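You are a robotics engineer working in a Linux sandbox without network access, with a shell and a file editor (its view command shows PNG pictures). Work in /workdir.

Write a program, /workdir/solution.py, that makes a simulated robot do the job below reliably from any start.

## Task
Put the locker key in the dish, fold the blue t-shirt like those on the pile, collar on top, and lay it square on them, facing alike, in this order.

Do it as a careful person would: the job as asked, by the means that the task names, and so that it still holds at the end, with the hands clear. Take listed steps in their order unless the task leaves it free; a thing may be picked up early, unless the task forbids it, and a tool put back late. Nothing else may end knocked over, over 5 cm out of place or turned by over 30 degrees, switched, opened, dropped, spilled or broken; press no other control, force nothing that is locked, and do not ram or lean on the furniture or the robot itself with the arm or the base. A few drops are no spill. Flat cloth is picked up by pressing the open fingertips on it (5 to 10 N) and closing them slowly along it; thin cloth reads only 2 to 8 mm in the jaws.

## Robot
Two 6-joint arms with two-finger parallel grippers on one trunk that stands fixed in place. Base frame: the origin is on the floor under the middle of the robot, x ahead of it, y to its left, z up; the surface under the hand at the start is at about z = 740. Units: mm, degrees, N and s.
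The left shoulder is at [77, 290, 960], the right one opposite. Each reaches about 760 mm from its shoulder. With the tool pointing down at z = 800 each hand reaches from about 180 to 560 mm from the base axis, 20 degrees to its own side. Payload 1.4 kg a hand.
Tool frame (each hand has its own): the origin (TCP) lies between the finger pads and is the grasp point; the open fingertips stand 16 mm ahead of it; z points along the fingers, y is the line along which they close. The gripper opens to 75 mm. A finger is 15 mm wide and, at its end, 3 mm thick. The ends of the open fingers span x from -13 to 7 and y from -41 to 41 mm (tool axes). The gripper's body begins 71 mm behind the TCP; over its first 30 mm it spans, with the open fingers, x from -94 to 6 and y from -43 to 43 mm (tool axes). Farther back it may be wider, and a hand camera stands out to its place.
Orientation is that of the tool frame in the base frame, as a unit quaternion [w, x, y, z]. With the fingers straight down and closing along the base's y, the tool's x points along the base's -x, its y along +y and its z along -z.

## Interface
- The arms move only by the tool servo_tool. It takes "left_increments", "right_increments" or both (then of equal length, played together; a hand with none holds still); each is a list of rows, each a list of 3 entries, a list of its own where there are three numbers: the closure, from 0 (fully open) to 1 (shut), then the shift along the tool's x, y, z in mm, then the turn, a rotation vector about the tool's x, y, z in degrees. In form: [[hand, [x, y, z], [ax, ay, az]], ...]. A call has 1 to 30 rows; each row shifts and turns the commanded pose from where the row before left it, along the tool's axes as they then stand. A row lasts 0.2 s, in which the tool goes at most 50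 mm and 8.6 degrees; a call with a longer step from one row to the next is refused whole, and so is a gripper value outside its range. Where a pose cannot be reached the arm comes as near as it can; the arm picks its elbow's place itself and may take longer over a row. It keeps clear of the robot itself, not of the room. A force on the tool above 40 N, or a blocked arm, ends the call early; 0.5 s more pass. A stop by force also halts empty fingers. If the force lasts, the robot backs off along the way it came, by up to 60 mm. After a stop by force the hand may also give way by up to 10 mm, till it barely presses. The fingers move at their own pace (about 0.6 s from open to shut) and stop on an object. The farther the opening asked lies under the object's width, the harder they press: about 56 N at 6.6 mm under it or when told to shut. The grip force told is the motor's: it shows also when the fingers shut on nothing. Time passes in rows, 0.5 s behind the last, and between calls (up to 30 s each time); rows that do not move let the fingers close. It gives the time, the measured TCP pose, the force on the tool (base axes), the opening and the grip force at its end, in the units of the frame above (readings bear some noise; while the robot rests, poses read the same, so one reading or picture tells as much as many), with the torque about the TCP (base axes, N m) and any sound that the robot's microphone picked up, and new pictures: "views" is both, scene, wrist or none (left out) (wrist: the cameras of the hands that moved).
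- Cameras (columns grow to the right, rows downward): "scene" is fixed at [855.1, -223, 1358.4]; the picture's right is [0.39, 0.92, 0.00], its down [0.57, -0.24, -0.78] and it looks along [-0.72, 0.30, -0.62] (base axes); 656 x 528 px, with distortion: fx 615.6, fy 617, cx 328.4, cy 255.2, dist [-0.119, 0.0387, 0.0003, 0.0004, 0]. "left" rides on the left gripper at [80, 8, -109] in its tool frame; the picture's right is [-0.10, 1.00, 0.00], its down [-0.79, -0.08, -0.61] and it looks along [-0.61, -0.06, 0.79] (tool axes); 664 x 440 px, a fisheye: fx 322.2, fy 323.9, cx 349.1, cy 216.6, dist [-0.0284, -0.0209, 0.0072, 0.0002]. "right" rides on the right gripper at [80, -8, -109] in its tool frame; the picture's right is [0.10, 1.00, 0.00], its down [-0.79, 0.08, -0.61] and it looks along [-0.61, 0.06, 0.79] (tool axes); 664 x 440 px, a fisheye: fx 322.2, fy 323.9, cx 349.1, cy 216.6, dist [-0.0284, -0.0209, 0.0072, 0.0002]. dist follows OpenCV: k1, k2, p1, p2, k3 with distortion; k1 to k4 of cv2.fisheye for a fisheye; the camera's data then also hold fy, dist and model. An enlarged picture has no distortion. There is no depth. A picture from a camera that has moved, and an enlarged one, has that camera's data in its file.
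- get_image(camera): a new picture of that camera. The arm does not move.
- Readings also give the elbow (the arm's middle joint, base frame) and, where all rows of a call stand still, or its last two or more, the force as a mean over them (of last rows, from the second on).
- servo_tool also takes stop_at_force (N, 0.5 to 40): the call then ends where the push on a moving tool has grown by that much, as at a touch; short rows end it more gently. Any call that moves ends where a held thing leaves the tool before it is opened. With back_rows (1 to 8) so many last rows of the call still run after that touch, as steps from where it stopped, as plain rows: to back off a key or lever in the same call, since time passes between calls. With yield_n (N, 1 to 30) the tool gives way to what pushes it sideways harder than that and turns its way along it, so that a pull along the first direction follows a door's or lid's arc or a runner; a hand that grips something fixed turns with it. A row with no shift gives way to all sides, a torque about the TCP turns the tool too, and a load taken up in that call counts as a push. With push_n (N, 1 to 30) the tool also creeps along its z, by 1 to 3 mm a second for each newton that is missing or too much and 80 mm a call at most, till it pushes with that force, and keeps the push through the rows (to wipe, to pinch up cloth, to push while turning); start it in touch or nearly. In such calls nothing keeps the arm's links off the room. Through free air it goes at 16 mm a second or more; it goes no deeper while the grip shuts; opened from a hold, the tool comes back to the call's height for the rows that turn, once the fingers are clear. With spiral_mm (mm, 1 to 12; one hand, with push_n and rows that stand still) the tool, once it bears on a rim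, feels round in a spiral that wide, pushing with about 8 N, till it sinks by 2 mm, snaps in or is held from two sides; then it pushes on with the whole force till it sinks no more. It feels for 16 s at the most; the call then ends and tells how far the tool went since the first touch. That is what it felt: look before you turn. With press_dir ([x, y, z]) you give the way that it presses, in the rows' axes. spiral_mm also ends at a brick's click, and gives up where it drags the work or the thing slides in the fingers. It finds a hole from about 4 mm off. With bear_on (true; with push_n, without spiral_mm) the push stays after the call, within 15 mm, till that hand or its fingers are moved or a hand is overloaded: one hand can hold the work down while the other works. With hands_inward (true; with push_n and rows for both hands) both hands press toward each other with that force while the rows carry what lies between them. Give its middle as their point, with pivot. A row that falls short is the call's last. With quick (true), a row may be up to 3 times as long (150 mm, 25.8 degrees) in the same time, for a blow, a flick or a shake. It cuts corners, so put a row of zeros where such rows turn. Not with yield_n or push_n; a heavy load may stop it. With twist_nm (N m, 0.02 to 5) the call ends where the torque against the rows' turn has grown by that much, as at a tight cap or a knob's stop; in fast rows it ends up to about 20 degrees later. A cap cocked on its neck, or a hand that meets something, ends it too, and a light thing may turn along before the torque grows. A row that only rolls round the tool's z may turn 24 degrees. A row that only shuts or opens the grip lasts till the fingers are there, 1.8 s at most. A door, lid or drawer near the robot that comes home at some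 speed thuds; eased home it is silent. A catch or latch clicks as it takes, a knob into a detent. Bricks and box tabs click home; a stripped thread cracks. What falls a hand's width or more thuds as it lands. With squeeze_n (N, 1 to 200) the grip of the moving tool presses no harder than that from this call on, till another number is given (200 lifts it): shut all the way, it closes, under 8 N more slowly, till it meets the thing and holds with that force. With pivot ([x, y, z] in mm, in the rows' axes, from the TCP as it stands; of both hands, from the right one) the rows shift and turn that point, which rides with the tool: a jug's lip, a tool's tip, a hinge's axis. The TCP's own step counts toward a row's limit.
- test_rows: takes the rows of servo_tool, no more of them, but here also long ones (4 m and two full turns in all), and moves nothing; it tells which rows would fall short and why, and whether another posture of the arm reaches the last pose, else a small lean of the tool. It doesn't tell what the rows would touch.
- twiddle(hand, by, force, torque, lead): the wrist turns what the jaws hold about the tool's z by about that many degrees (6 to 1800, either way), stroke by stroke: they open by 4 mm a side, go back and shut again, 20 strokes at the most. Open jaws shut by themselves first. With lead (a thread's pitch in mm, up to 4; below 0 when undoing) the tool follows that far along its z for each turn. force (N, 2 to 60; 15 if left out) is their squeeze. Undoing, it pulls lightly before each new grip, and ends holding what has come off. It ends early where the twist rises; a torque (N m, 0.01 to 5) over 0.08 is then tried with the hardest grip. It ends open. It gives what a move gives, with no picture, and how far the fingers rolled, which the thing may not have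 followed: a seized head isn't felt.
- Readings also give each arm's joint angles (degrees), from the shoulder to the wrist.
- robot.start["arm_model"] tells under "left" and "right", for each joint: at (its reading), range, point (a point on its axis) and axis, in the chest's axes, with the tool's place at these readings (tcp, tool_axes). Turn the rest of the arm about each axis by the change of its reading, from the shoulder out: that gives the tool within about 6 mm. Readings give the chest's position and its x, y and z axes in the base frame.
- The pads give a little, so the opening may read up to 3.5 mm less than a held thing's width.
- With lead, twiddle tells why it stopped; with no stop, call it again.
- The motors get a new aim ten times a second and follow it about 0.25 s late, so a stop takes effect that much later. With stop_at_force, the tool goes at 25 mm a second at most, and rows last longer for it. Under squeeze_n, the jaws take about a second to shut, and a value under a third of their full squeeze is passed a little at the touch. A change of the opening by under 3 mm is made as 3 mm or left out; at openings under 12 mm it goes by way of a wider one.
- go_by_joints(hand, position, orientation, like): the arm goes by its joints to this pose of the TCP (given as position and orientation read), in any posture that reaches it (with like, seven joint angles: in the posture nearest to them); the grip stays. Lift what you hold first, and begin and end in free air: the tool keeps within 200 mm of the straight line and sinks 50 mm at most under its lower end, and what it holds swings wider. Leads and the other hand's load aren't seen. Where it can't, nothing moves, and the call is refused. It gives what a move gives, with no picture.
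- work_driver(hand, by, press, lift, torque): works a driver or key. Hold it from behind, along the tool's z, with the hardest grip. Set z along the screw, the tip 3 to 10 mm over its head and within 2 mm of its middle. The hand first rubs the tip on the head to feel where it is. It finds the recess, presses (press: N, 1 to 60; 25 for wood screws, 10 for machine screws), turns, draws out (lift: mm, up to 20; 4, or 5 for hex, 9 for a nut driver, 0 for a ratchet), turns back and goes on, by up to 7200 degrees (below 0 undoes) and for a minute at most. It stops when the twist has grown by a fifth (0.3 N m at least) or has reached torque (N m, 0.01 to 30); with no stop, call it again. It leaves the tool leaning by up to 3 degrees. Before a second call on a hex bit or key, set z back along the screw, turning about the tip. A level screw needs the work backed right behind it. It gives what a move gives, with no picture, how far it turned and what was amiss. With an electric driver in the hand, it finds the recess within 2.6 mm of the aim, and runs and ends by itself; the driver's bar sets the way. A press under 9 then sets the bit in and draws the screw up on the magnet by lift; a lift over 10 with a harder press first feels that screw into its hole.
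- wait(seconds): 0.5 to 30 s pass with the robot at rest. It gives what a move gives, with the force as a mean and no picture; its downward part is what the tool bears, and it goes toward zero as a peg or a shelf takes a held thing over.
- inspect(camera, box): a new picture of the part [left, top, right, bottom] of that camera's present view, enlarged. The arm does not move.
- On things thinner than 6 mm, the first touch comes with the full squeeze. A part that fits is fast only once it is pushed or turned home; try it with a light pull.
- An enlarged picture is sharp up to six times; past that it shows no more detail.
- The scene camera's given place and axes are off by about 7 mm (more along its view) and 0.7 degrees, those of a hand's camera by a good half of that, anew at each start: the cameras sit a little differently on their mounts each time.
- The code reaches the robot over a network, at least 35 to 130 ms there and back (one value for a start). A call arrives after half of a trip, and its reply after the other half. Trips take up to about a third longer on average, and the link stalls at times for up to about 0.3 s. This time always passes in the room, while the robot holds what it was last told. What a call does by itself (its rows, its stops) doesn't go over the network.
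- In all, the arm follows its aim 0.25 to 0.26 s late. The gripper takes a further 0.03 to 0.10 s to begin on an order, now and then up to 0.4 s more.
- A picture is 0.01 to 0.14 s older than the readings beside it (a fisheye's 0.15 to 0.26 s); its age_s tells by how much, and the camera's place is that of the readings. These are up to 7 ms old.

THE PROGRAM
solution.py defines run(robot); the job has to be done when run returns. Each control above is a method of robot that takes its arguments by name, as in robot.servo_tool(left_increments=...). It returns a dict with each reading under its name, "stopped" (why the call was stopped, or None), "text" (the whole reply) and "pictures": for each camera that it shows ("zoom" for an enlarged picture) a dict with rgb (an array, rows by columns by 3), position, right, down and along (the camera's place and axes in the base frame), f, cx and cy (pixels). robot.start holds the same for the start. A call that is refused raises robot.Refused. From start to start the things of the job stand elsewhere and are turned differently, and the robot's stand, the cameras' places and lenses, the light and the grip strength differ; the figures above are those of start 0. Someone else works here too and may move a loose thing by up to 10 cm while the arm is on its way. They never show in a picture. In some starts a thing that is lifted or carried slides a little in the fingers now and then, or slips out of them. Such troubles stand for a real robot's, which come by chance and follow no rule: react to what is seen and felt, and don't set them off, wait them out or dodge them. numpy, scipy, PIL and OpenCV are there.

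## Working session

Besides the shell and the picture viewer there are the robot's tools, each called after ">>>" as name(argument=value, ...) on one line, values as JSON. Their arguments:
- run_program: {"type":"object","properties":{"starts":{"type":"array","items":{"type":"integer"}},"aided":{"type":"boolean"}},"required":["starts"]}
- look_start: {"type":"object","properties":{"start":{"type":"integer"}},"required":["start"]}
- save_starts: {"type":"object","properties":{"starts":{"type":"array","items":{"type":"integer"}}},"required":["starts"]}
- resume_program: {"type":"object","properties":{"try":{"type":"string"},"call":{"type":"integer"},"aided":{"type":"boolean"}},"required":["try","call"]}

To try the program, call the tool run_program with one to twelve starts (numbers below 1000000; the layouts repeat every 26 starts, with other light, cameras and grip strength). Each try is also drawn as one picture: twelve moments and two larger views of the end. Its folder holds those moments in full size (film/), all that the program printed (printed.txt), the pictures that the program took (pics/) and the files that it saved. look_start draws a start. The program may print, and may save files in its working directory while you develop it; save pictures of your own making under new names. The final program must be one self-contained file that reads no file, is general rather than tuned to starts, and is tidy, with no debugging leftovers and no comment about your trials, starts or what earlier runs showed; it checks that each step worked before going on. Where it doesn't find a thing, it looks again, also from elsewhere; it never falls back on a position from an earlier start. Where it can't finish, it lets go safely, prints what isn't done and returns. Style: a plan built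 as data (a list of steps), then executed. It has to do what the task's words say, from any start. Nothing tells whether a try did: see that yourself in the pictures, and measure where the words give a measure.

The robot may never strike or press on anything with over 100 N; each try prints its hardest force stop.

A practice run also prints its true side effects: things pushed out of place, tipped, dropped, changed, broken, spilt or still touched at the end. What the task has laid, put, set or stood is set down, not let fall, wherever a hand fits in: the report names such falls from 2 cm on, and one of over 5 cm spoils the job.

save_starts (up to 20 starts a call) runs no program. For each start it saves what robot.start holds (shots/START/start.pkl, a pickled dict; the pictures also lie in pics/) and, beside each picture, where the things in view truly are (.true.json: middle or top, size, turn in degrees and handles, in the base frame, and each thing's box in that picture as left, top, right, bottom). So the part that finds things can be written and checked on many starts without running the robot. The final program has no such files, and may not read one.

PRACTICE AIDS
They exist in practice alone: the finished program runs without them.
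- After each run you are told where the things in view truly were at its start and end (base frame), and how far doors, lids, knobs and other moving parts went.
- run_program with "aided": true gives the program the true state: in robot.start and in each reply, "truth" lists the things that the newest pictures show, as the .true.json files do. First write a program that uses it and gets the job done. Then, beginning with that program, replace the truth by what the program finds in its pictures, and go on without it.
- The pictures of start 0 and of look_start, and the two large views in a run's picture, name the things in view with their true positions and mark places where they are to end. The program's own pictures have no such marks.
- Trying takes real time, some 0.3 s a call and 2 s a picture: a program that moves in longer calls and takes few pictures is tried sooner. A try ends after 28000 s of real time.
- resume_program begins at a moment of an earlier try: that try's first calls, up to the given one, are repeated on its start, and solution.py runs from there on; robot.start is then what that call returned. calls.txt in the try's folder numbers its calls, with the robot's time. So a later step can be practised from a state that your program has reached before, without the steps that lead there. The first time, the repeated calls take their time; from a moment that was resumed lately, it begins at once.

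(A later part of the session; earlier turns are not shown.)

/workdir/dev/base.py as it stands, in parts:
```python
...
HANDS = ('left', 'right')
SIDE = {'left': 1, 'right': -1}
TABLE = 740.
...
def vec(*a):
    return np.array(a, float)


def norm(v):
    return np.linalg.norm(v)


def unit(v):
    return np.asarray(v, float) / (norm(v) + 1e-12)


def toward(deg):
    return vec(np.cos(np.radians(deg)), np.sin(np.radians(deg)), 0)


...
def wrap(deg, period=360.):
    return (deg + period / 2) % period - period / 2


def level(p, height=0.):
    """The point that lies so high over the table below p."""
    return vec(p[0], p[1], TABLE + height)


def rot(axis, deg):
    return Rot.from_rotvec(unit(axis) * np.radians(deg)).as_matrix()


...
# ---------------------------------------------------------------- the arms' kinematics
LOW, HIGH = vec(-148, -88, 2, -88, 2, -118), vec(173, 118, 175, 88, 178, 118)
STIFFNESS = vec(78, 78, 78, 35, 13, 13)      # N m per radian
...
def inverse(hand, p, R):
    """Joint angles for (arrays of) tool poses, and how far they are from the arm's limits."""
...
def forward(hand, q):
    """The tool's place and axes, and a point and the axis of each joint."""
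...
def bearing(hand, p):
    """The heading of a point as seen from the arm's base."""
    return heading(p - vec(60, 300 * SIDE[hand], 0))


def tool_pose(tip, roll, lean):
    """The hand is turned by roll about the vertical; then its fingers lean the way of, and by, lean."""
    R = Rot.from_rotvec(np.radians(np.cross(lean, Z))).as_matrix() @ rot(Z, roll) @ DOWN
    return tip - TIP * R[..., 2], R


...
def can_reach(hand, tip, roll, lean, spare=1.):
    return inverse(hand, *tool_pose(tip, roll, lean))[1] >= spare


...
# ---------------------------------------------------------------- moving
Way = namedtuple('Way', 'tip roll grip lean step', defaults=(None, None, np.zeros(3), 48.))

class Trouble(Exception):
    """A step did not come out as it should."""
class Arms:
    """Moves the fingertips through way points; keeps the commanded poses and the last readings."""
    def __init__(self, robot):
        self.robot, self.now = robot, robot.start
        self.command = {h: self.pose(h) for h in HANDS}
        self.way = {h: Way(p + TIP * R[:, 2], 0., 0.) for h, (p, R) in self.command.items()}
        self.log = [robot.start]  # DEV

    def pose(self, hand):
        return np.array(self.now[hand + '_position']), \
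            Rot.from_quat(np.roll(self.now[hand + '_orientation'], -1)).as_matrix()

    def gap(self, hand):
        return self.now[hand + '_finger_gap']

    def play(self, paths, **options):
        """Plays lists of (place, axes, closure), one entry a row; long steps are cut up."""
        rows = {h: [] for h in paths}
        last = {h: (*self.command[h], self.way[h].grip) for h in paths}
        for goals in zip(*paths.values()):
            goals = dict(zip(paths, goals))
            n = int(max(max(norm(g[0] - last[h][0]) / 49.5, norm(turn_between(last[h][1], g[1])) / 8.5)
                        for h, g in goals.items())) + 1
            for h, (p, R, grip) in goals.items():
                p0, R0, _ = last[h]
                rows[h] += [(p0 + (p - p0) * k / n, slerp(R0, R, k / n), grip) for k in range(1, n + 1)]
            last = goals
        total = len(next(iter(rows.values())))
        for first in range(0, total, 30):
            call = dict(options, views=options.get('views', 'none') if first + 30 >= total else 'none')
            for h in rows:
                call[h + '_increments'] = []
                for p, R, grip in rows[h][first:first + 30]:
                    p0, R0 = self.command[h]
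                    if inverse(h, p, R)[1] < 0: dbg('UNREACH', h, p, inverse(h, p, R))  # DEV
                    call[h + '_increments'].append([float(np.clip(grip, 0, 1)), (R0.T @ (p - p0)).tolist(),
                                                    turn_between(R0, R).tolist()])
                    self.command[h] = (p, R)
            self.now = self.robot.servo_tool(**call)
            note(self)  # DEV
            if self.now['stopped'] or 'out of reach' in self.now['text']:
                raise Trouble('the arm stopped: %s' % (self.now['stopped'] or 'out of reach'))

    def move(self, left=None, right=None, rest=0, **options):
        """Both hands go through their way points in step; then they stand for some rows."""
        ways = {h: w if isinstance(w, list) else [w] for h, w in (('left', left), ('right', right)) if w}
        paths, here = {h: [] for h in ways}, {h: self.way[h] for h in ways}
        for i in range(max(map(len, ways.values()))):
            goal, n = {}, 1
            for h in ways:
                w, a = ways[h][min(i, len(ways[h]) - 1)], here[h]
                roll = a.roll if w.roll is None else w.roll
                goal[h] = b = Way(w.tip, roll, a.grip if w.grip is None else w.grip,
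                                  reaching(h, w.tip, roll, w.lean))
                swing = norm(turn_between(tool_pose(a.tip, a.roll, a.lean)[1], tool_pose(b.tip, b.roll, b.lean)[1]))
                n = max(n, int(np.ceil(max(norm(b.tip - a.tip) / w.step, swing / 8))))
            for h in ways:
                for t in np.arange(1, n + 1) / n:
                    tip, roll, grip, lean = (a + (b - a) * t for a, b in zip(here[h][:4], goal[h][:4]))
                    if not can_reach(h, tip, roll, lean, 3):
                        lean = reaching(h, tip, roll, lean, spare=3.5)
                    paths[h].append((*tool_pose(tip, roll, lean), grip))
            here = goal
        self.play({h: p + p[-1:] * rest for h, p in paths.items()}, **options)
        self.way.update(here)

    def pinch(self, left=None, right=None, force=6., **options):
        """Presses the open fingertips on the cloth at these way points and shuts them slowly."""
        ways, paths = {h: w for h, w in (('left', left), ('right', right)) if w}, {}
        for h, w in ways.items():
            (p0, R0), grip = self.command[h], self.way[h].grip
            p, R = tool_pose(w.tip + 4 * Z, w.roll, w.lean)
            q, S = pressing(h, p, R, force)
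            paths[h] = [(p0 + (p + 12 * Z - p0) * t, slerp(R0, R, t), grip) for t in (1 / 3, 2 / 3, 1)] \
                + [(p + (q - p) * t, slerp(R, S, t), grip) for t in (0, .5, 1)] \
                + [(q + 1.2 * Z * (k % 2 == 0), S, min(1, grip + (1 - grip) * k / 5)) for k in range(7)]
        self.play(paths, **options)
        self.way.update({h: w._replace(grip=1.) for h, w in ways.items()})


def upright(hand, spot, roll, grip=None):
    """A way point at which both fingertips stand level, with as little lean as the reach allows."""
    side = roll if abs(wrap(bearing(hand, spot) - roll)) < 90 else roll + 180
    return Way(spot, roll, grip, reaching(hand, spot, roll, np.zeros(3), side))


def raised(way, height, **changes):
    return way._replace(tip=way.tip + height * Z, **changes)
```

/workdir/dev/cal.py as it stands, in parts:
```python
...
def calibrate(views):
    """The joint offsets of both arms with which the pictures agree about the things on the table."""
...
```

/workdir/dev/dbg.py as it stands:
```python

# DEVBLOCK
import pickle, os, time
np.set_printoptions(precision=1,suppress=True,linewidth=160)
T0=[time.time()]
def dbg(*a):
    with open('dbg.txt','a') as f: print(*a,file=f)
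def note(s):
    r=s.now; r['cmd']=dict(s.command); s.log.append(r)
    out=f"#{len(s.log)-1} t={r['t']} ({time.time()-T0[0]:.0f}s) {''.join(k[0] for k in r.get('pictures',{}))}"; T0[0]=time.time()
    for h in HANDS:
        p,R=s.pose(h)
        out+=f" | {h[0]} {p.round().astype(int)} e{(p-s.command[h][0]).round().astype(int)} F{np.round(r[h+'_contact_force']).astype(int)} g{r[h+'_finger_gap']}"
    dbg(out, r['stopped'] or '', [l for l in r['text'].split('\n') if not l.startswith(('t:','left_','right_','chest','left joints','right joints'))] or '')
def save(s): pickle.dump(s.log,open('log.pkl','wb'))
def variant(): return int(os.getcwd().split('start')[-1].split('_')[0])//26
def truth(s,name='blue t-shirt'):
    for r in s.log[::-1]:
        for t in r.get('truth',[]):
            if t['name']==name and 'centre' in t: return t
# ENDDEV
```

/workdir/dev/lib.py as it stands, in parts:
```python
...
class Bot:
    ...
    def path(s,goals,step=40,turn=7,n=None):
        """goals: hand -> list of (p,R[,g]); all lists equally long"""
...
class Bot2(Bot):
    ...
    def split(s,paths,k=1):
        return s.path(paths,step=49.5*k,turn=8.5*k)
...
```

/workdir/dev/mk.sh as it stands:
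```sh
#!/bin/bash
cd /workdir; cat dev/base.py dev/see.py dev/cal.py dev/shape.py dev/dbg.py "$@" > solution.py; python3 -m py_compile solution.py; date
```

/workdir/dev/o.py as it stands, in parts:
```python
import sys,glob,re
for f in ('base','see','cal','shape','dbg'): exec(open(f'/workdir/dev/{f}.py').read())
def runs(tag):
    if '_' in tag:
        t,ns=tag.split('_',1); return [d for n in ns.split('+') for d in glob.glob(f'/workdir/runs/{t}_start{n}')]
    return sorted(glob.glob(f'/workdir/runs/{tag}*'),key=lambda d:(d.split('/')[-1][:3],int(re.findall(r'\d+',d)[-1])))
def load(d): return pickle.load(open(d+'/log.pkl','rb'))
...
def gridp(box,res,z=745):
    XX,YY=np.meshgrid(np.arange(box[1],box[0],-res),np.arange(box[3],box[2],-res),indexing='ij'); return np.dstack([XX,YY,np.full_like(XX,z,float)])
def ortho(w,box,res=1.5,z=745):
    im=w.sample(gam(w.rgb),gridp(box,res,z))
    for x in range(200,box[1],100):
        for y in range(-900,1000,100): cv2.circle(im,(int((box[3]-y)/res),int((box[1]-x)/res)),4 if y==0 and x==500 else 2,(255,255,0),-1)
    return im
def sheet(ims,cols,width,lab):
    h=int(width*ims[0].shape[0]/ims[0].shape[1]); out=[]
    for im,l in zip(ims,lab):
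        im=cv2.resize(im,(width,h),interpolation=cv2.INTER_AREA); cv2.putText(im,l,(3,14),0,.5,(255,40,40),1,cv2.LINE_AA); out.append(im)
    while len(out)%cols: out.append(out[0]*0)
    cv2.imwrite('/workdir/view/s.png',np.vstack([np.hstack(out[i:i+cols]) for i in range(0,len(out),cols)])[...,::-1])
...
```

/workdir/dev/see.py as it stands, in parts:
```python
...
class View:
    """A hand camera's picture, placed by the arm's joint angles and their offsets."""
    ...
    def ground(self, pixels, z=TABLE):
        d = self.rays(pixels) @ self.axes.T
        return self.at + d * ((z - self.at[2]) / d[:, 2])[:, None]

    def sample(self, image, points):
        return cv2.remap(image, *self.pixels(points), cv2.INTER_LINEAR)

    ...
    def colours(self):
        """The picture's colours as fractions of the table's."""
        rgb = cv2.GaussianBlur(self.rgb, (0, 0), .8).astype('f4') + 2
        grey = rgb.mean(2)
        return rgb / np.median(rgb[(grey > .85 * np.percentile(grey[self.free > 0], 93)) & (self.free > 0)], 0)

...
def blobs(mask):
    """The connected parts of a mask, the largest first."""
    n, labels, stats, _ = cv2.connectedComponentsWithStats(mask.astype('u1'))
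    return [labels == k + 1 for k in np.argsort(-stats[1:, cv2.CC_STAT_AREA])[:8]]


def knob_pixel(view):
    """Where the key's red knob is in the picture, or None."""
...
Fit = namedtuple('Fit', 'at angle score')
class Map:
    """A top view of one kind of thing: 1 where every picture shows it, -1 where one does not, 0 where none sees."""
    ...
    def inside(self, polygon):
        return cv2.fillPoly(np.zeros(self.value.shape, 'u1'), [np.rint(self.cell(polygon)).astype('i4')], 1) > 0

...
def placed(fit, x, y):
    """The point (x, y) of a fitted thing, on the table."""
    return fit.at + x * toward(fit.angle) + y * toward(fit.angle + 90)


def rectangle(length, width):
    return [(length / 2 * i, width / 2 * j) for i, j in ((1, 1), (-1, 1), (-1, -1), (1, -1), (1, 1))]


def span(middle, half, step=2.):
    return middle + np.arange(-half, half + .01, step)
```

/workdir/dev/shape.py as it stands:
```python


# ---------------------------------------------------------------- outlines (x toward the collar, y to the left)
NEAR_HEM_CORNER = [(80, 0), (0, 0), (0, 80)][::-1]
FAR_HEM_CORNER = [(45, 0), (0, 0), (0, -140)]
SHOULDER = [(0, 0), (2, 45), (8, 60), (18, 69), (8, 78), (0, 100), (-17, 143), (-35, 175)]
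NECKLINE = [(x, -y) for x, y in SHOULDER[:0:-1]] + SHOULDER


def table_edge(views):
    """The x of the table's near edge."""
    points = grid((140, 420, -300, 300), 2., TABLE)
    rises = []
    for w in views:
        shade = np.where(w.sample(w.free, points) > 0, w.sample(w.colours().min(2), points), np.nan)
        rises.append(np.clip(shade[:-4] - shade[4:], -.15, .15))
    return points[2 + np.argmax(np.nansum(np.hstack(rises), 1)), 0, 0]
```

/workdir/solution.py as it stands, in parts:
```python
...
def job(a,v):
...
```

View /workdir/view/s.png

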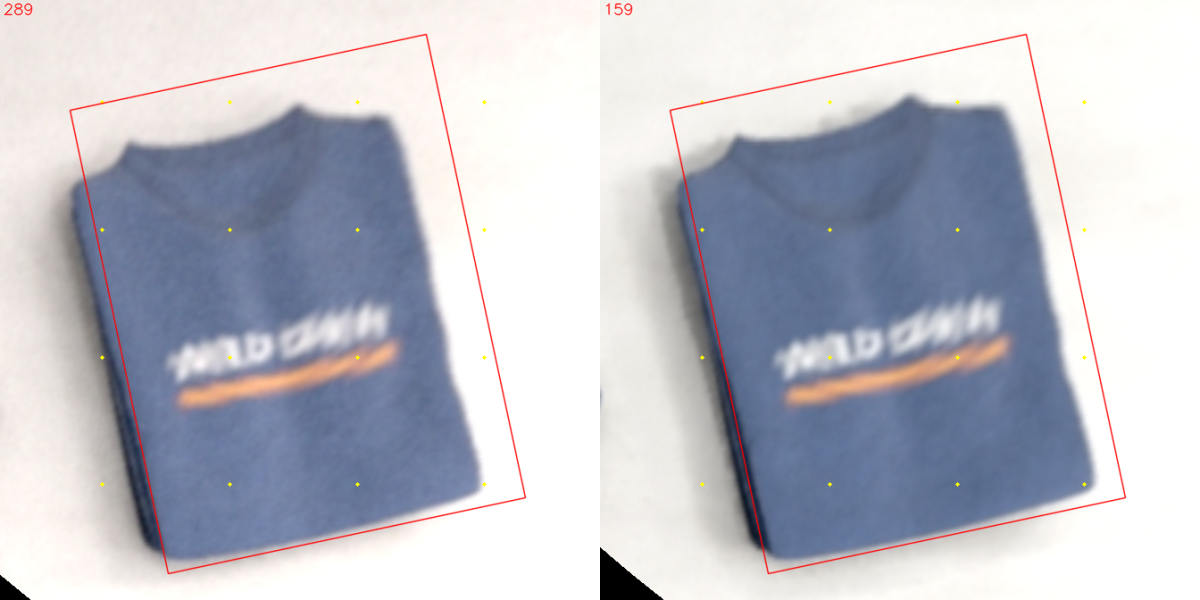

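```bash
cd /workdir && python3 - <<'E'
s=open('dev/base.py').read()
s=s.replace("LOW, HIGH = vec(-148, -88, 2, -88, 2, -118), vec(173, 118, 175, 88, 178, 118)","LOW, HIGH = vec(-148, -88, 2, -85, 5, -116), vec(173, 118, 175, 85, 175, 116)")
s=s.replace("""        self.command = {h: self.pose(h) for h in HANDS}
""","""        self.offsets = {h: np.zeros(6) for h in HANDS}
        self.command = {h: self.pose(h) for h in HANDS}
""")
s=s.replace("""        last = {h: (*self.command[h], self.way[h].grip) for h in paths}
        for goals in zip(*paths.values()):
            goals = dict(zip(paths, goals))
""","""        last = dict(self.command)
        for goals in zip(*paths.values()):
            goals = {h: (*forward(h, inverse(h, p, R)[0] - self.offsets[h])[:2], grip)
                     for h, (p, R, grip) in zip(paths, goals)}
""")
s=s.replace("p0, R0, _ = last[h]","p0, R0 = last[h][:2]")
s=s.replace("(p0, R0), grip = self.command[h], self.way[h].grip","a = self.way[h]\n            (p0, R0), grip = tool_pose(a.tip, a.roll, a.lean), a.grip")
s=s.replace("step=48","step=47").replace("np.zeros(3), 48.))","np.zeros(3), 47.))").replace("swing / 8)","swing / 7.8)")
open('dev/base.py','w').write(s)
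s=open('dev/dbg.py').read()
s=s.replace("r['cmd']=dict(s.command);","r['cmd']=dict(s.command); r['offsets']=s.offsets;")
open('dev/dbg.py','w').write(s)
E
cat >> dev/shape.py <<'E'


def find_key(views):
    """The middle of the key's knob, from one picture or more, or None."""
    seen = [(w, p) for w, p in ((w, knob_pixel(w)) for w in views) if p is not None]
    if not seen:
        return None
    guesses = [np.array([w.ground(p, TABLE + h)[0] for w, p in seen]) for h in np.arange(12, 80, 2.)]
    return min(guesses, key=lambda g: g.std(0).sum() + .08 * g[0, 2]).mean(0)


def blade_heading(view, knob):
    """The way that the key's blade points: the darkest grey spoke round the knob."""
    angles = np.arange(0, 360, 5.)
    ring = np.array([[knob - 6 * Z + r * toward(a) for r in range(26, 38, 2)] for a in angles])
    shade = np.where(view.sample(view.cloth().astype('u1') | ~view.free & 1, ring) > 0, 1,
                     view.sample(view.colours().max(2), ring)).mean(1)
    return angles[np.argmax(np.minimum(np.roll(shade, 4), np.roll(shade, -4)) - shade)]


Shape = namedtuple('Shape', 'at angle length width skew sticks_out off_centre')


def measure(views, near, angle, height, apart=None):
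    """The folded cloth at a place: its middle, the way its collar points, its size and how neat it is."""
    top = Map(views, height=height)
    mask = top.value > 0
    if apart is not None:
        mask &= ~top.inside(np.array([placed(apart, *c) for c in rectangle(apart.length + 30, apart.width + 36)]))
    mask = cv2.morphologyEx(mask.astype('u1'), cv2.MORPH_CLOSE, np.ones((9, 9)))
    parts = [b for b in blobs(cv2.morphologyEx(mask, cv2.MORPH_OPEN, np.ones((3, 3)))) if b.sum() > 8000]
    if not parts:
        return None
    blob = min(parts, key=lambda b: norm(level(top.points[b].mean(0)) - level(near)))
    points = top.points[blob]
    middle = level(points.mean(0))

    def borders(u, v, share):
        cuts = np.linspace(*np.percentile(u, [50 - share, 50 + share]), 16)
        rows = [v[abs(u - c) < 3] for c in cuts]
        return cuts, np.array([r.min() - 1 if len(r) else 0 for r in rows]), \
            np.array([r.max() + 1 if len(r) else 0 for r in rows])

    for _ in range(3):
        u, v = ((points - middle) @ rot(Z, angle))[:, :2].T
        cuts, right, left = borders(u, v, 40)
        angle += np.degrees(np.arctan(np.polyfit(cuts, (left + right) / 2, 1)[0]))
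    across, back, front = borders(v, u, 40)
    left_side, right_side, back_side = np.median(left), np.median(right), np.median(back)
    front_side = np.median(front[5:11]) + 16
    axis = (left_side + right_side) / 2
    stripe = (Map(views, View.stripe, height).value > 0) & blob
    s = (top.points[stripe] - middle) @ toward(angle + 90)
    out = max(v.max() - left_side, right_side - v.min(), back_side - u.min(), u.max() - front_side)
    frame = Fit(middle, angle, 1.)
    return Shape(placed(frame, (front_side + back_side) / 2, axis), angle, front_side - back_side,
                 left_side - right_side, np.degrees(np.arctan(np.polyfit(across, back, 1)[0])), out,
                 np.percentile(s, [2, 98]).mean() - axis if len(s) > 60 else np.inf)
E
cat > dev/job.py <<'E'


# ---------------------------------------------------------------- the job
def outlook(tip, roll, lean):
    return Way(vec(*tip), roll, 0., vec(*lean, 0))


CORNERS = dict(left=outlook((308, 429, 1244), -55, (53, 1)), right=outlook((308, -429, 1244), 55, (53, -1)))
OVER_RIGHT = dict(left=outlook((230, 140, 1120), -3, (12, -25)), right=outlook((345, -221, 1319), -88, (61, -4)))
OVER_LEFT = dict(left=outlook((345, 221, 1319), 88, (61, 4)), right=outlook((230, -140, 1120), 3, (12, 25)))
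OPEN_FOR_CLOTH = .4


def pair(stations, apart, roll=0., right_roll=0.):
    """Way points for both hands at the ends of a level line: (x, y, height, turn, step) of its middle."""
    return {h: [Way(vec(x, y, TABLE + 5 + z) + SIDE[h] * apart / 2 * toward(turn + 90),
                    roll + turn, step=step) for x, y, z, turn, step in stations] for h in HANDS}


class Job:
    def __init__(self, robot):
        self.arms = Arms(robot)

    def look(self, **ways):
        self.arms.move(**ways, rest=2, views='wrist')
        return [View(self.arms.now, h, self.arms.offsets[h]) for h in ways]

    def holds(self, *hands):
        for h in hands:
            if not 1 < self.arms.gap(h) < 25:
                raise Trouble('the %s hand has no cloth' % h)

    def let_go(self, *hands, grip=.65, back=0.):
        ways = {}
        for h in hands:
            w = self.arms.way[h]._replace(grip=grip)
            off = w._replace(tip=w.tip - back * unit(w.lean) + 30 * Z, step=15)
            ways[h] = [raised(w, 1.5), w, raised(w, 1.5), off, Way(off.tip + 100 * Z, w.roll)]
        self.arms.move(**ways)

    def survey(self):
        views = [View(self.arms.now, h) for h in HANDS if h in self.arms.now['pictures']]
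        for poses in (OVER_LEFT, OVER_RIGHT, CORNERS):
            views += self.look(**poses)
        self.arms.offsets = calibrate(views)
        self.views = views[-2:]
        edge = table_edge(views[-6:])
        self.front = max(edge, 240.)
        self.pile = measure([views[-3]], vec(550, -480, 0), 0., 34.)
        left_edge = max(placed(self.pile, *c)[1] for c in rectangle(self.pile.length, self.pile.width))
        self.middle = max(0., left_edge + 355)
        self.width, self.length = self.pile.width + 5, self.pile.length + 10
        dbg('survey', edge, self.pile, self.middle, self.arms.offsets)  # DEV

    def find_dish(self, views):
        dark = Map(views, View.dark, 14.)
        return dark.fit(rectangle(110, 110), vec(440, 350, 0), 290, span(0, 45, 6))

    def dish_closely(self, dish):
        views = self.look(left=upright('left', level(dish.at, 140), 0., 0.))
        fit = Map(views, View.dark, 23.).fit(rectangle(110, 110), dish.at, 130, span(0, 45, 3))
        dbg('dish', dish, fit)  # DEV
        if fit.score < .3:
            raise Trouble('the dish is not in sight')
        return fit

    def carry_key(self, hand, knob, goal):
        """Picks the key up by its knob and sets it down with its middle at the goal."""
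        arms = self.arms
        roll = bearing(hand, knob)
        for _ in range(3):
            view, = self.look(**{hand: raised(upright(hand, knob, roll, 0.), 75)})
            seen = knob_pixel(view)
            if seen is None:
                raise Trouble('the key is not under the hand')
            was, knob = knob, view.ground(seen, knob[2] + 2)[0] - 2 * Z
            if norm(knob - was) < 25:
                break
        blade = blade_heading(view, knob)
        dbg('key', knob, blade)  # DEV
        off = wrap(blade - roll, 180)
        roll += off - np.clip(off, -40, 40)
        grasp = upright(hand, knob - 6 * Z, roll, .2)
        arms.move(**{hand: [raised(grasp, 50), grasp._replace(step=20)]})
        arms.move(**{hand: grasp._replace(grip=1.)})
        if not 26 < arms.gap(hand) < 38:
            raise Trouble('the key is not in the fingers')
        end_roll = bearing(hand, goal)
        down = upright(hand, goal + 4 * Z - 12 * toward(blade + end_roll - roll), end_roll, 1.)
        over = [w._replace(tip=level(w.tip, 85), grip=1.) for w in (grasp, down)]
        arms.move(**{hand: over + [raised(down, 20), raised(down, -4, step=10)]}, rest=1)
        arms.move(**{hand: raised(down, -4, grip=.38)})
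        arms.move(**{hand: [raised(down, 50, grip=.38, step=25), raised(down, 160, grip=.38)]})

    def key_into_dish(self):
        dish, knob = self.find_dish(self.views), find_key(self.views)
        if knob is None:
            raise Trouble('the key is not in sight')
        if not can_reach('left', *upright('left', knob, bearing('left', knob))[:2], 28 * toward(bearing('left', knob))):
            cloth = Map(self.views)
            room = cv2.distanceTransform((cloth.value < 0).astype('u1'), cv2.DIST_L2, 3) * cloth.PITCH
            free = cloth.points[(room > 52) & (cloth.points[..., 0] > self.front + 42) & (cloth.points[..., 1] < 100)]
            spot = level(min(free, key=lambda p: norm(p - vec(60, 300, TABLE))))
            self.carry_key('right', knob, spot)
            knob = find_key(self.look(right=CORNERS['right']))
        self.dish = self.dish_closely(dish)
        self.carry_key('left', knob, level(self.dish.at, 6))

    def slide_dish(self, goal):
        dish = self.dish_closely(self.dish)
        roll = wrap(dish.angle, 90)
        rim = upright('left', level(dish.at, 9) + 51 * toward(roll + 90), roll, .6)
        end = upright('left', rim.tip + level(goal) - dish.at, roll, 1.)
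        self.arms.move(left=[raised(rim, 60), rim._replace(step=20)], rest=1)
        self.arms.move(left=rim._replace(grip=1.))
        self.arms.move(left=[end._replace(step=30), end._replace(tip=end.tip + 6 * unit(end.tip - rim.tip))], rest=1)
        self.arms.move(left=self.arms.way['left']._replace(grip=.65))
        self.arms.move(left=[raised(end, 50, grip=.65, step=25), raised(end, 160, grip=.65)])
        self.dish = dish._replace(at=level(goal))

    def make_room(self):
        self.dish_home = self.dish.at
        self.slide_dish(vec(self.dish.at[0], max(self.dish.at[1], self.middle + 445), 0))

    def dish_back(self):
        self.slide_dish(self.dish_home)

    def spread(self):
        arms, x0, y0 = self.arms, self.front, self.middle
        corner = Map(self.look(**CORNERS)).fit(NEAR_HEM_CORNER, vec(x0 + 60, 230, 0), 150, span(-90, 21, 3))
        dbg('N', corner)  # DEV
        spot = placed(corner, 20, 20)
        near = upright('right', spot, bearing('right', spot) - V['rho'], OPEN_FOR_CLOTH)
        arms.move(right=[Way(vec(x0 + 90, -50, 950), 45, OPEN_FOR_CLOTH), raised(near, 70)])
        arms.pinch(right=near)
        self.holds('right')
        end = vec(x0 + 70, spot[1] - 376, 800)
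        arms.move(right=[raised(near, 40, grip=1.), Way(end + vec(-10, 170, 0), near.roll), Way(end, V['roll'] - 30)])
        corner = Map(self.look(left=CORNERS['left'])).fit(FAR_HEM_CORNER, end + 432 * toward(67), 70, span(-23, 21, 3))
        dbg('F', corner)  # DEV
        far = upright('left', placed(corner, 22, -22), corner.angle, OPEN_FOR_CLOTH)
        arms.move(left=raised(far, 70))
        arms.pinch(left=far)
        self.holds(*HANDS)
        ways = pair([(430, y0, 250, 0, 47), (330, y0, 560, 0, 47), (330, y0, 705, 0, 40), (330, y0, 706, 0, 40),
                     (560, y0, 690, 0, 47), (565, y0, 630, 0, 47), (410, y0, 470, 0, 47), (x0 + 120, y0, 390, 0, 40),
                     (x0 + 290, y0, 260, 0, 40), (x0 + 110, y0 - 70, 12, 20, 35)], 460)
        ways['right'] = [w._replace(roll=min(w.roll + V['roll'], bearing('right', w.tip) + 108)) for w in ways['right']]
        arms.move(**ways)
        self.holds(*HANDS)
        self.let_go(*HANDS)

    def fold_sides(self):
        arms, x0, y0 = self.arms, self.front, self.middle
        top = Map(self.look(**CORNERS))
        corner = top.fit(FAR_HEM_CORNER, vec(x0 + 15, y0 + 150, 0), 70, span(20, 20))
        neck = top.fit(NECKLINE, vec(580, y0 + 20, 0), 90, span(0, 14))
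        neck2 = top.fit(SHOULDER, neck.at, 20, span(neck.angle, 8))
        dbg('C A', corner, neck, neck2)  # DEV
        A = upright('left', placed(neck2, -27, 69 + V['a']), neck.angle, OPEN_FOR_CLOTH)
        C = Way(placed(corner, 14, -V['c']), corner.angle, OPEN_FOR_CLOTH, 25 * toward(corner.angle))
        arms.move(left=[raised(A, 250), raised(A, 70)], right=[Way(vec(x0 + 60, y0 - 150, 1000), 20), raised(C, 70)],
                  views='wrist')
        arms.pinch(A, C)
        self.holds(*HANDS)
        x = x0 + 30
        high = max(x + 30, 320)
        ways = pair([(high, y0, 540, 0, 45), (high, y0, 541, 0, 45), (high, y0, 542, 0, 45), (x + 40, y0, 490, 0, 40),
                     (x + 125 + V['w'], y0, 350, 0, 35), (x + 290, y0, 275, 0, 35), (x + 260, y0, 255, 0, 35),
                     (x + 100, y0, 170, 0, 30), (x, y0, 12, 0, 30)], V['W'], 90)
        for h, first in (('left', [raised(A, 50, grip=1.), Way(vec(520, y0 + 190, 1050), 40)]),
                         ('right', [raised(C, 50, grip=1.)._replace(tip=C.tip + vec(0, -30, 50)), Way(vec(x0 + 60, y0 - 130, 1050), 50)])):
            ways[h] = first + ways[h][:-1] + [ways[h][-1]._replace(lean=35 * X)]
        arms.move(**ways)
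        self.holds(*HANDS)
        self.let_go(*HANDS, back=12)

    def fold_in_half(self):
        arms, x0, y0 = self.arms, self.front, self.middle
        strip = measure(self.look(**CORNERS), vec(x0 + 160, y0, 0), 90., 10., self.pile)
        dbg('strip', strip)  # DEV
        line, half = strip.length / 2 - self.length - 5, strip.width / 2 - V['in']
        roll = strip.angle - 90
        near = Way(placed(strip, line, half), roll, OPEN_FOR_CLOTH, 25 * toward(roll))
        far = upright('right', placed(strip, line, -half), roll, OPEN_FOR_CLOTH)
        arms.move(left=[raised(near, 200), raised(near, 70)], right=[raised(far, 200), raised(far, 70)], views='wrist')
        arms.pinch(near, far)
        self.holds(*HANDS)
        x, y, _ = placed(strip, line, 0)
        turn = np.clip(self.pile.angle, -12, 12)
        spine = placed(self.pile, -self.pile.length / 2, 0)
        spine = spine + toward(turn + 90) * (y0 - 60 - spine[1]) / toward(turn + 90)[1]
        spine[0] = np.clip(spine[0], x0 + 45, 350)

        def out(d, z, step):
            return (*(spine + d * toward(turn))[:2], z, turn, step)
        lay = [[out(330, 380, 40), out(330, 381, 40), out(230, 310, 35), out(0, 14, 30)],
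               [out(330, 380, 40), out(330, 381, 40), out(300, 330, 30), out(130, 130, 30), out(0, 14, 30)]][V['lay']]
        ways = pair([(x, y, 100, strip.angle, 30), (x, y, 370, strip.angle - V['early'], 40), (x + 80, y, 385, 30, 40)] + lay,
                    2 * half + V['pull'], -90)
        for h in HANDS:
            ways[h][0] = ways[h][0]._replace(lean=30 * X)
            ways[h][-1] = ways[h][-1]._replace(lean=35 * toward(turn))
        arms.move(**{h: w[:3] for h, w in ways.items()}, views='scene')
        arms.move(**{h: w[3:] for h, w in ways.items()}, views='scene')
        self.holds(*HANDS)
        self.let_go(*HANDS, back=12)
        self.folded_at = spine + 175 * toward(turn)

    def stack(self):
        arms, pile = self.arms, self.pile
        shirt = measure(self.look(**CORNERS), self.folded_at, pile.angle, 18., pile)
        dbg('package', shirt)  # DEV
        inset, roll, opening = V['g']
        hold = (0, inset - shirt.width / 2)
        grasp = upright('right', placed(shirt, *hold), shirt.angle + roll, opening)
        end = placed(pile, *hold)
        arms.move(right=[raised(grasp, 200), raised(grasp, 80)], views='wrist')
        arms.pinch(right=grasp)
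        self.holds('right')
        side = toward(pile.angle + 90)
        h = V['h']
        ways = [Way(grasp.tip - .5 * h * side + h * Z, shirt.angle + roll, step=25),
                Way(end + 280 * side + h * Z, pile.angle + roll, step=35)]
        arms.move(right=ways, views='scene')
        arms.move(right=[Way(end + h * side + h * Z, step=35), Way(end + 20 * side + 62 * Z, step=25), Way(end + 52 * Z, step=15)], views='scene')
        self.let_go('right', grip=.55)

    def check(self):
        views = self.look(right=OVER_RIGHT['right'])
        dbg('end', measure(views, self.pile.at, self.pile.angle, 55.))  # DEV
        self.look(right=outlook((self.pile.at[0] - 170, self.pile.at[1] + 300, 900), -50, (30, -30)))
E
cat > dev/e9.py <<'E'
V={}
def run(robot):
    v=variant()%12
    V.update(rho=[0,20][v%2],roll=120,a=[58,64][v//6],c=108,w=[0,15][v//2%2],W=[630,642][v//3%2],lay=v//2%2,early=0,pull=14,h=[90,150][v%2],
             g=[(10,0,.4),(14,-90,.4),(14,0,.25)][v//4]); V['in']=16
    j=Job(robot)
    try:
        for step in (j.survey,j.key_into_dish,j.make_room,j.spread,j.fold_sides,j.fold_in_half,j.dish_back,j.stack,j.check):
            dbg('==',step.__name__); step()
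    except Trouble as e: dbg('TROUBLE',e); print(e)
    finally: save(j.arms)
E
dev/mk.sh dev/job.py dev/e9.py
cat > dev/t.py <<'E'
import sys; sys.path.insert(0,'/workdir/dev')
from o import *
f=lambda s:' '.join(f'{k}={np.round(v,1) if k!="at" else v[:2]}' for k,v in s._asdict().items())
for d in runs('013_3+55+81+159+263+211'):
    log=load(d); t=time.time()
    vs=[View(log[i],h) for i in range(4) for h in HANDS]
    off=calibrate(vs); V=lambda i,h:View(log[i],h,off[h])
    p=measure([vs[5]],vec(550,-480,0),0.,34.); print(d[-3:],f(p))
    print('   ',f(measure([V(24,'left'),V(24,'right')],vec(400,0,0),90.,10.,p)))
    k=find_key(vs[2:4]); w=V(4,'right'); k2=w.ground(knob_pixel(w),754)[0]
    print('   ',k,k2,blade_heading(w,k2),Map(vs[2:4],View.dark,14.).fit(rectangle(110,110),vec(440,350,0),290,span(0,45,6)),Map([V(4,'left')],View.dark,23.).fit(rectangle(110,110),vec(480,390,0),130,span(0,45,3)),time.time()-t)
E
python3 dev/t.py
```

```text
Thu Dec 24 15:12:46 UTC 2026
rt3 at=[ 542.3 -444. ] angle=12.2 length=348.4 width=275.6 skew=-0.5 sticks_out=1.6 off_centre=-4.2
    at=[429.9  60.1] angle=89.5 length=635.6 width=238.4 skew=-0.3 sticks_out=24.8 off_centre=inf
    [ 344.5 -203.3  752. ] [ 344.9 -202.3  754. ] 95.0 Fit(at=array([478., 388., 740.]), angle=3.0, score=0.4764755070209503) Fit(at=array([478., 394., 740.]), angle=0.0, score=0.5200996398925781) 1.742891550064087
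t55 at=[ 534.2 -441.8] angle=12.4 length=345.7 width=274.5 skew=-0.3 sticks_out=1.9 off_centre=-4.3
    at=[414.9  77.7] angle=91.2 length=634.8 width=247.7 skew=-1.8 sticks_out=18.3 off_centre=inf
    [ 337.9 -200.8  754. ] [ 343.5 -203.3  754. ] 95.0 Fit(at=array([474., 390., 740.]), angle=3.0, score=0.4947845935821533) Fit(at=array([472., 396., 740.]), angle=3.0, score=0.5162410736083984) 1.7629225254058838
t81 at=[ 533.  -440.2] angle=12.6 length=343.0 width=271.6 skew=0.1 sticks_out=1.5 off_centre=-3.3
    at=[417.5  71. ] angle=90.0 length=632.1 width=249.1 skew=-4.4 sticks_out=20.9 off_centre=inf
    [ 338.7 -203.2  752. ] [ 346.8 -205.4  754. ] 95.0 Fit(at=array([474., 386., 740.]), angle=3.0, score=0.46328258514404297) Fit(at=array([476., 394., 740.]), angle=3.0, score=0.5507494211196899) 1.8324971199035645
159 at=[ 530.  -441.7] angle=12.7 length=343.1 width=273.2 skew=-0.0 sticks_out=1.2 off_centre=-4.3
    at=[407.2  61.5] angle=93.4 length=648.4 width=239.6 skew=-1.2 sticks_out=19.3 off_centre=inf
    [ 336.2 -201.2  752. ] [ 348.  -206.5  754. ] 90.0 Fit(at=array([468., 386., 740.]), angle=-3.0, score=0.5208203196525574) Fit(at=array([472., 390., 740.]), angle=3.0, score=0.5018221139907837) 1.8860664367675781
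263 at=[ 535.2 -446.2] angle=12.7 length=347.6 width=277.1 skew=-0.2 sticks_out=1.5 off_centre=-4.4
    at=[405.5  57.7] angle=91.7 length=659.2 width=221.0 skew=-1.1 sticks_out=22.5 off_centre=inf
    [ 338.  -203.2  752. ] [ 346.2 -201.1  754. ] 95.0 Fit(at=array([468., 388., 740.]), angle=3.0, score=0.4551064372062683) Fit(at=array([470., 392., 740.]), angle=3.0, score=0.5442676544189453) 1.9219081401824951
211 at=[ 531.9 -442.3] angle=11.8 length=344.5 width=272.4 skew=-0.2 sticks_out=2.1 off_centre=-5.2
    at=[431.5  78. ] angle=90.5 length=644.1 width=218.9 skew=-4.8 sticks_out=27.8 off_centre=inf
    [ 338.1 -203.1  752. ] [ 340.6 -207.8  754. ] 95.0 Fit(at=array([474., 386., 740.]), angle=3.0, score=0.5063397884368896) Fit(at=array([476., 394., 740.]), angle=3.0, score=0.5422632098197937) 1.7939624786376953
```

```bash
cd /workdir && cat > dev/t.py <<'E'
import sys; sys.path.insert(0,'/workdir/dev')
from o import *
ims=[];lab=[]
for d in runs('013_159+263'):
    log=load(d)
    vs=[View(log[i],h) for i in range(4) for h in HANDS]
    off=calibrate(vs); V=lambda i,h:View(log[i],h,off[h]); box=(200,680,-400,460)
    for w in (V(24,'left'),V(24,'right'),V(25,'left')):
        im=ortho(w,box,z=750); m=w.sample(w.cloth().astype('f4'),gridp(box,1.5,750))>.5; im[m,1]=200; im[w.sample(w.free,gridp(box,1.5,750))==0]//=2
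        ims.append(im); lab.append(d[-3:])
sheet(ims,3,560,lab)
E
python3 dev/t.py
```

```text
(no output)
```

View /workdir/view/s.png

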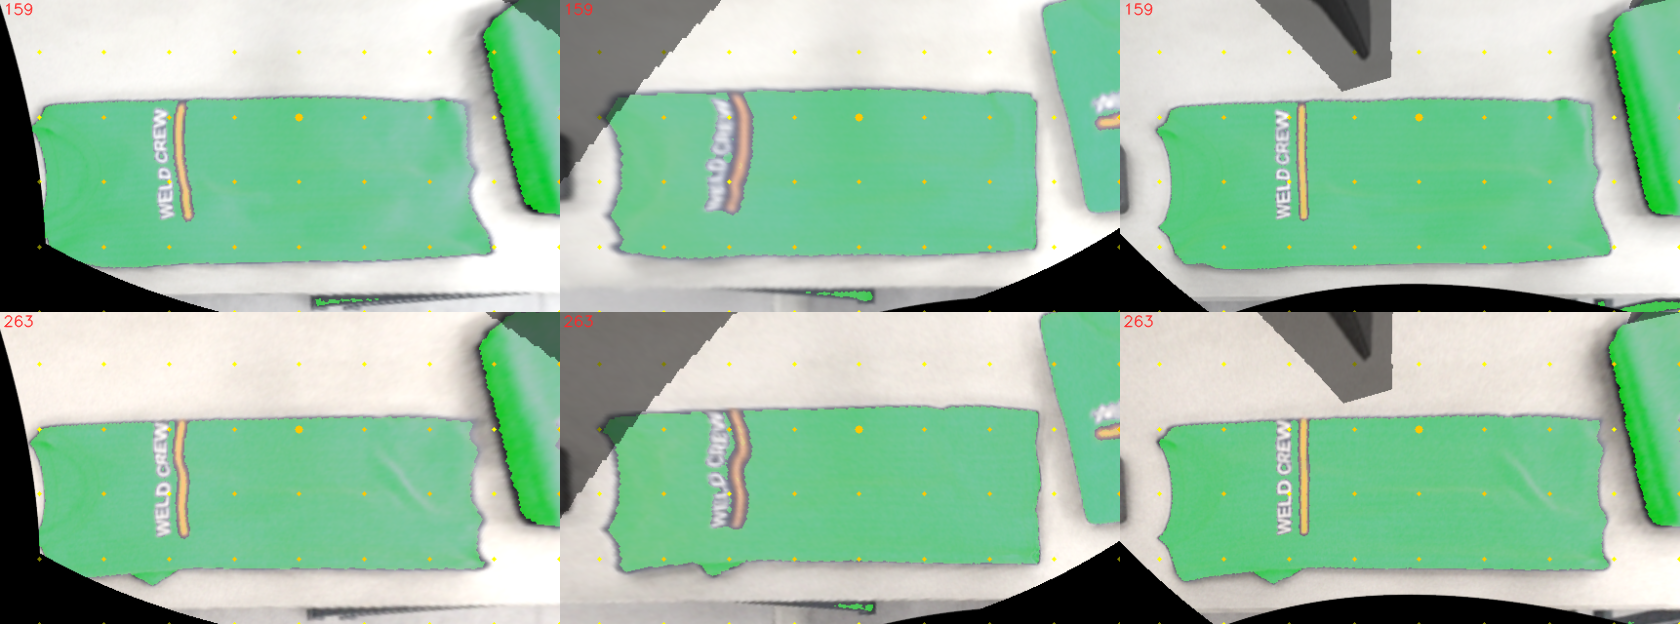

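```bash
cd /workdir && python3 - <<'E'
s=open('dev/base.py').read()
s=s.replace("def move(self, left=None, right=None, rest=0, **options):","def move(self, left=None, right=None, rest=0, settle=False, **options):")
s=s.replace("""        self.play({h: p + p[-1:] * rest for h, p in paths.items()}, **options)""","""        if settle:      # the joints come home from one side, so that their play is always taken up alike
            for h, path in paths.items():
                before = forward(h, inverse(h, *path[-1][:2])[0] - vec(.6, 0, 0, 3, 3, 5))[:2]
                path += [(*before, path[-1][2])] * 2 + path[-1:]
        self.play({h: p + p[-1:] * rest for h, p in paths.items()}, **options)""")
open('dev/base.py','w').write(s)
s=open('dev/job.py').read()
s=s.replace("self.arms.move(**ways, rest=2, views='wrist')","self.arms.move(**ways, rest=2, settle=True, views='wrist')")
s=s.replace("OPEN_FOR_CLOTH = .4\n","""OPEN_FOR_CLOTH = .4


def overhead(p):
    return outlook((p[0] - 195, p[1] + 100, 1135), -3, (11, -22))
""")
s=s.replace("corner = Map(self.look(**CORNERS)).fit(NEAR","corner = Map(self.look(**CORNERS)[:1]).fit(NEAR")
s=s.replace("top = Map(self.look(**CORNERS))","top = Map(self.look(**CORNERS)[:1])")
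s=s.replace("strip = measure(self.look(**CORNERS), vec(x0 + 160, y0, 0), 90., 10., self.pile)","at = vec(x0 + 170, y0, 0)\n        strip = measure(self.look(left=overhead(at), right=CORNERS['right'])[:1], at, 90., 10., self.pile)")
s=s.replace("shirt = measure(self.look(**CORNERS), self.folded_at, pile.angle, 18., pile)","shirt = measure(self.look(**OVER_LEFT)[1:], self.folded_at, pile.angle, 18., pile)")
s=s.replace("self.width, self.length = self.pile.width + 5, self.pile.length + 10","self.pile = self.pile._replace(at=placed(self.pile, 0, self.pile.off_centre),\n                                       width=self.pile.width + 2 * self.pile.off_centre)\n        self.width, self.length = self.pile.width + 3, self.pile.length + 6")
s=s.replace("shirt = measure(self.look(**OVER_LEFT)[1:], self.folded_at,","shirt = measure(self.look(left=CORNERS['left'], right=beside(self.folded_at))[1:], self.folded_at,")
s=s.replace("def pair(stations","""def beside(p):
    return outlook((p[0] - 130, p[1] - 190, 1270), 90, (55, 0))


def pair(stations""")
open('dev/job.py','w').write(s)
E
dev/mk.sh dev/job.py dev/e9.py
cat > dev/fake.py <<'E'
import sys,os,pickle,tempfile,numpy as np
from scipy.spatial.transform import Rotation as Rot
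src=open('/workdir/solution.py').read()
class Fake:
    class Refused(Exception): pass
    def __init__(s,n):
        s.start=pickle.load(open(f'/workdir/shots/{n%26}/start.pkl','rb')); s.s=dict(s.start); s.n=0; s.gap=3
    def servo_tool(s,**k):
        r=dict(s.s); q=3 if k.get('quick') else 1
        for h in('left','right'):
            rows=k.get(h+'_increments')
            if not rows: continue
            assert len(rows)<=30
            p=np.array(r[h+'_position']); R=Rot.from_quat(np.roll(r[h+'_orientation'],-1))
            for g,d,a in rows:
                assert 0<=g<=1 and np.linalg.norm(d)<=50*q and np.linalg.norm(a)<=8.6*q,(g,d,a)
                p=p+R.apply(d); R=R*Rot.from_rotvec(np.radians(a))
            r[h+'_position']=p.tolist(); r[h+'_orientation']=np.roll(R.as_quat(),1).tolist(); r[h+'_finger_gap']=max(s.gap,75*(1-g)); n=len(rows)
        r['t']=round(r['t']+.2*n+.6,1); r['stopped']=None; r['text']=f'rows {n}'; s.n+=1
        s.s=r; return dict(r)
def dry(n,xe,pile,steps,show):
    d=tempfile.mkdtemp()+f'/start{n}'; os.makedirs(d); os.chdir(d); g={}
    exec(src,g); vec,Fit,Shape=g['vec'],g['Fit'],g['Shape']; f=Fake(n)
    g['Map'].fit=lambda s,o,near,r,angles,band=9:Fit(g['level'](near) if r<200 else vec(450,350,740),float(np.mean(angles)),1.)
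    g['Map'].__init__=lambda *a,**k:None
    def measure(views,near,angle,height,apart=None):
        if apart is None: return Shape(vec(*pile[:2],740),pile[2],345,265,0,0,0)
        return Shape(g['level'](near),angle,675 if angle>60 else 350,265,0,0,0)
    g.update(measure=measure,calibrate=lambda v:{h:np.zeros(6) for h in ('left','right')},table_edge=lambda v:xe)
    def key(s): s.dish=Fit(vec(450,350,740),0.,1.)
    g['Job'].key_into_dish=key
    g['run'](f); print('==',n,xe,pile,f.s['t']); seen=0
    for l in open('dbg.txt'):
        if l[0]=='#':
            if show: print(l.split('(')[0],l.split('|')[1].split(' e[')[0],l.split('|')[2].split(' e[')[0],l.split('[')[-1].strip())
        elif l[0]=='=': step=l.strip(); seen=0; show and print(step)
        elif l[0] in 'UT' and seen<2: print(step,l.strip()[:200]); seen+=1
if __name__=='__main__':
    for i,a in enumerate(sys.argv[2:]): dry(*eval(a),None,i<int(sys.argv[1]))
E
python3 dev/fake.py 1 "3,240,(535,-445,12)" "133,240,(535,-445,12)" "289,240,(535,-445,12)" "1,340,(557,-435,-2)"
```

```text
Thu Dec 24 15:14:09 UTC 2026
== 3 240 (535, -445, 12) 151.0
== survey
#1 t=4.8   l [ 334  220 1324]  r [ 226 -146 1130] 'rows 21']
#2 t=8.8   l [ 226  146 1130]  r [ 334 -220 1324] 'rows 17']
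#3 t=14.2   l [ 298  428 1251]  r [ 298 -428 1251] 'rows 24']
== key
== make_room
#4 t=17.8   l [450 350 892]  r [ 298 -428 1251] 'rows 15']
#5 t=19.6   l [450 401 761]  r [ 298 -428 1251] 'rows 6']
#6 t=20.4   l [450 401 761]  r [ 298 -428 1251] 'rows 1']
#7 t=22.6   l [450 577 761]  r [ 298 -428 1251] 'rows 8']
#8 t=23.4   l [450 577 761]  r [ 298 -428 1251] 'rows 1']
#9 t=25.2   l [449 571 921]  r [ 298 -428 1251] 'rows 6']
== spread
#10 t=28.8   l [ 298  428 1251]  r [ 298 -428 1251] 'rows 15']
#11 t=33.0   l [ 298  428 1251]  r [318 206 821] 'rows 18']
#12 t=36.2   l [ 298  428 1251]  r [310 189 726] 'rows 13']
#13 t=39.0   l [ 298  428 1251]  r [ 310 -166  812] 'rows 11']
#14 t=40.8   l [ 298  428 1251]  r [ 310 -166  812] 'rows 6']
#15 t=43.8   l [490 203 822]  r [ 310 -166  812] 'rows 12']
#16 t=47.0   l [481 205 741]  r [ 310 -166  812] 'rows 13']
#17 t=53.6   l [ 502  305 1324]  r [ 503 -158 1326] 'rows 30']
#18 t=59.0   l [271 222 769]  r [ 429 -211  769] 'rows 24']
#19 t=61.2   l [271 222 899]  r [ 429 -211  899] 'rows 8']
== fold_sides
#20 t=65.2   l [ 298  428 1251]  r [ 298 -428 1251] 'rows 17']
#21 t=69.0   l [551 223 822]  r [300 127 821] 'rows 16']
#22 t=72.2   l [539 225 736]  r [291 112 734] 'rows 13']
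#23 t=78.8   l [ 473  389 1069]  r [ 473 -240 1069] 'rows 30']
#24 t=83.2   l [263 390 767]  r [ 264 -239  767] 'rows 19']
#25 t=86.0   l [258 390 899]  r [ 258 -239  899] 'rows 11']
== fold_in_half
#26 t=90.8   l [ 210  182 1144]  r [ 298 -428 1251] 'rows 21']
#27 t=94.8   l [288  57 821]  r [521  57 820] 'rows 17']
#28 t=98.0   l [278  66 745]  r [505  46 724] 'rows 13']
#29 t=102.8   l [ 422  166 1140]  r [ 544  -54 1139] 'rows 21']
#30 t=107.8   l [253 135 769]  r [ 302 -108  767] 'rows 22']
#31 t=110.8   l [248 134 901]  r [ 299 -109  901] 'rows 12']
== dish_back
#32 t=114.6   l [450 520 892]  r [ 299 -109  901] 'rows 16']
#33 t=116.4   l [450 571 761]  r [ 299 -109  901] 'rows 6']
#34 t=117.2   l [450 571 761]  r [ 299 -109  901] 'rows 1']
#35 t=119.4   l [450 395 761]  r [ 299 -109  901] 'rows 8']
#36 t=120.2   l [450 395 761]  r [ 299 -109  901] 'rows 1']
#37 t=122.0   l [450 401 921]  r [ 299 -109  901] 'rows 6']
== stack
#38 t=128.0   l [ 298  428 1251]  r [ 316 -139 1276] 'rows 27']
#39 t=131.6   l [ 298  428 1251]  r [481 -68 832] 'rows 15']
#40 t=134.8   l [ 298  428 1251]  r [473 -74 737] 'rows 13']
#41 t=137.6   l [ 298  428 1251]  r [ 502 -291  842] 'rows 11']
#42 t=140.6   l [ 298  428 1251]  r [ 557 -563  803] 'rows 12']
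#43 t=142.8   l [ 298  428 1251]  r [ 555 -562  933] 'rows 8']
== check
#44 t=147.4   l [ 298  428 1251]  r [ 334 -220 1324] 'rows 20']
#45 t=151.0   l [ 298  428 1251]  r [ 359 -139  909] 'rows 15']
== 133 240 (535, -445, 12) 153.4
== 289 240 (535, -445, 12) 151.6
== 1 340 (557, -435, -2) 151.2
== fold_in_half UNREACH right [ 336.3 -126.7  766.2] (array([ 35.9,  45.3, 167.4, -82.6, 110.3, 118.3]), np.float64(-2.339004584943794))
== fold_in_half UNREACH right [ 336.3 -126.7  767.7] (array([ 35.9,  44.6, 167.5, -82.1, 110.3, 118.3]), np.float64(-2.3390045849438224))
```

```bash
cd /workdir && python3 - <<'E'
s=open('dev/job.py').read()
a=s.index("def pair("); b=s.index("class Job")
s=s[:a]+'''def pair(stations, apart, roll=0., right_roll=0.):
    """Way points for both hands at the ends of a level line: (x, y, height, turn, step) of its middle."""
    ways = {h: [] for h in HANDS}
    for x, y, z, turn, step in stations:
        for h in HANDS:
            tip = vec(x, y, TABLE + 5 + z) + SIDE[h] * apart / 2 * toward(turn + 90)
            ahead, wanted = bearing(h, tip), roll + turn + right_roll * (h == 'right')
            ways[h].append(Way(tip, np.clip(wanted, ahead - 108, ahead + 108), step=step))
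    return ways


'''+s[b:]
s=s.replace("""12, 20, 35)], 460)
        ways['right'] = [w._replace(roll=min(w.roll + V['roll'], bearing('right', w.tip) + 108)) for w in ways['right']]
""","""12, 20, 35)], 460, 0, V['roll'])
""")
s=s.replace("x = x0 + 30\n        high = max(x + 30, 320)","x = max(x0 + 28, 300)\n        high = x + 20")
s=s.replace("spine[0] = np.clip(spine[0], x0 + 45, 350)","spine[0] = max(np.clip(spine[0], 325, 350), x0 + 35)")
s=s.replace("at = vec(x0 + 170, y0, 0)","at = vec(max(x0 + 28, 300) + 130, y0, 0)")
open('dev/job.py','w').write(s)
E
dev/mk.sh dev/job.py dev/e9.py; python3 dev/fake.py 0 "3,240,(535,-445,12)" "133,240,(535,-445,12)" "289,240,(535,-445,12)" "1,340,(557,-435,-2)"
```

```text
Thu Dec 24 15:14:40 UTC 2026
== 3 240 (535, -445, 12) 150.4
== 133 240 (535, -445, 12) 153.2
== 289 240 (535, -445, 12) 151.4
== 1 340 (557, -435, -2) 150.2
```

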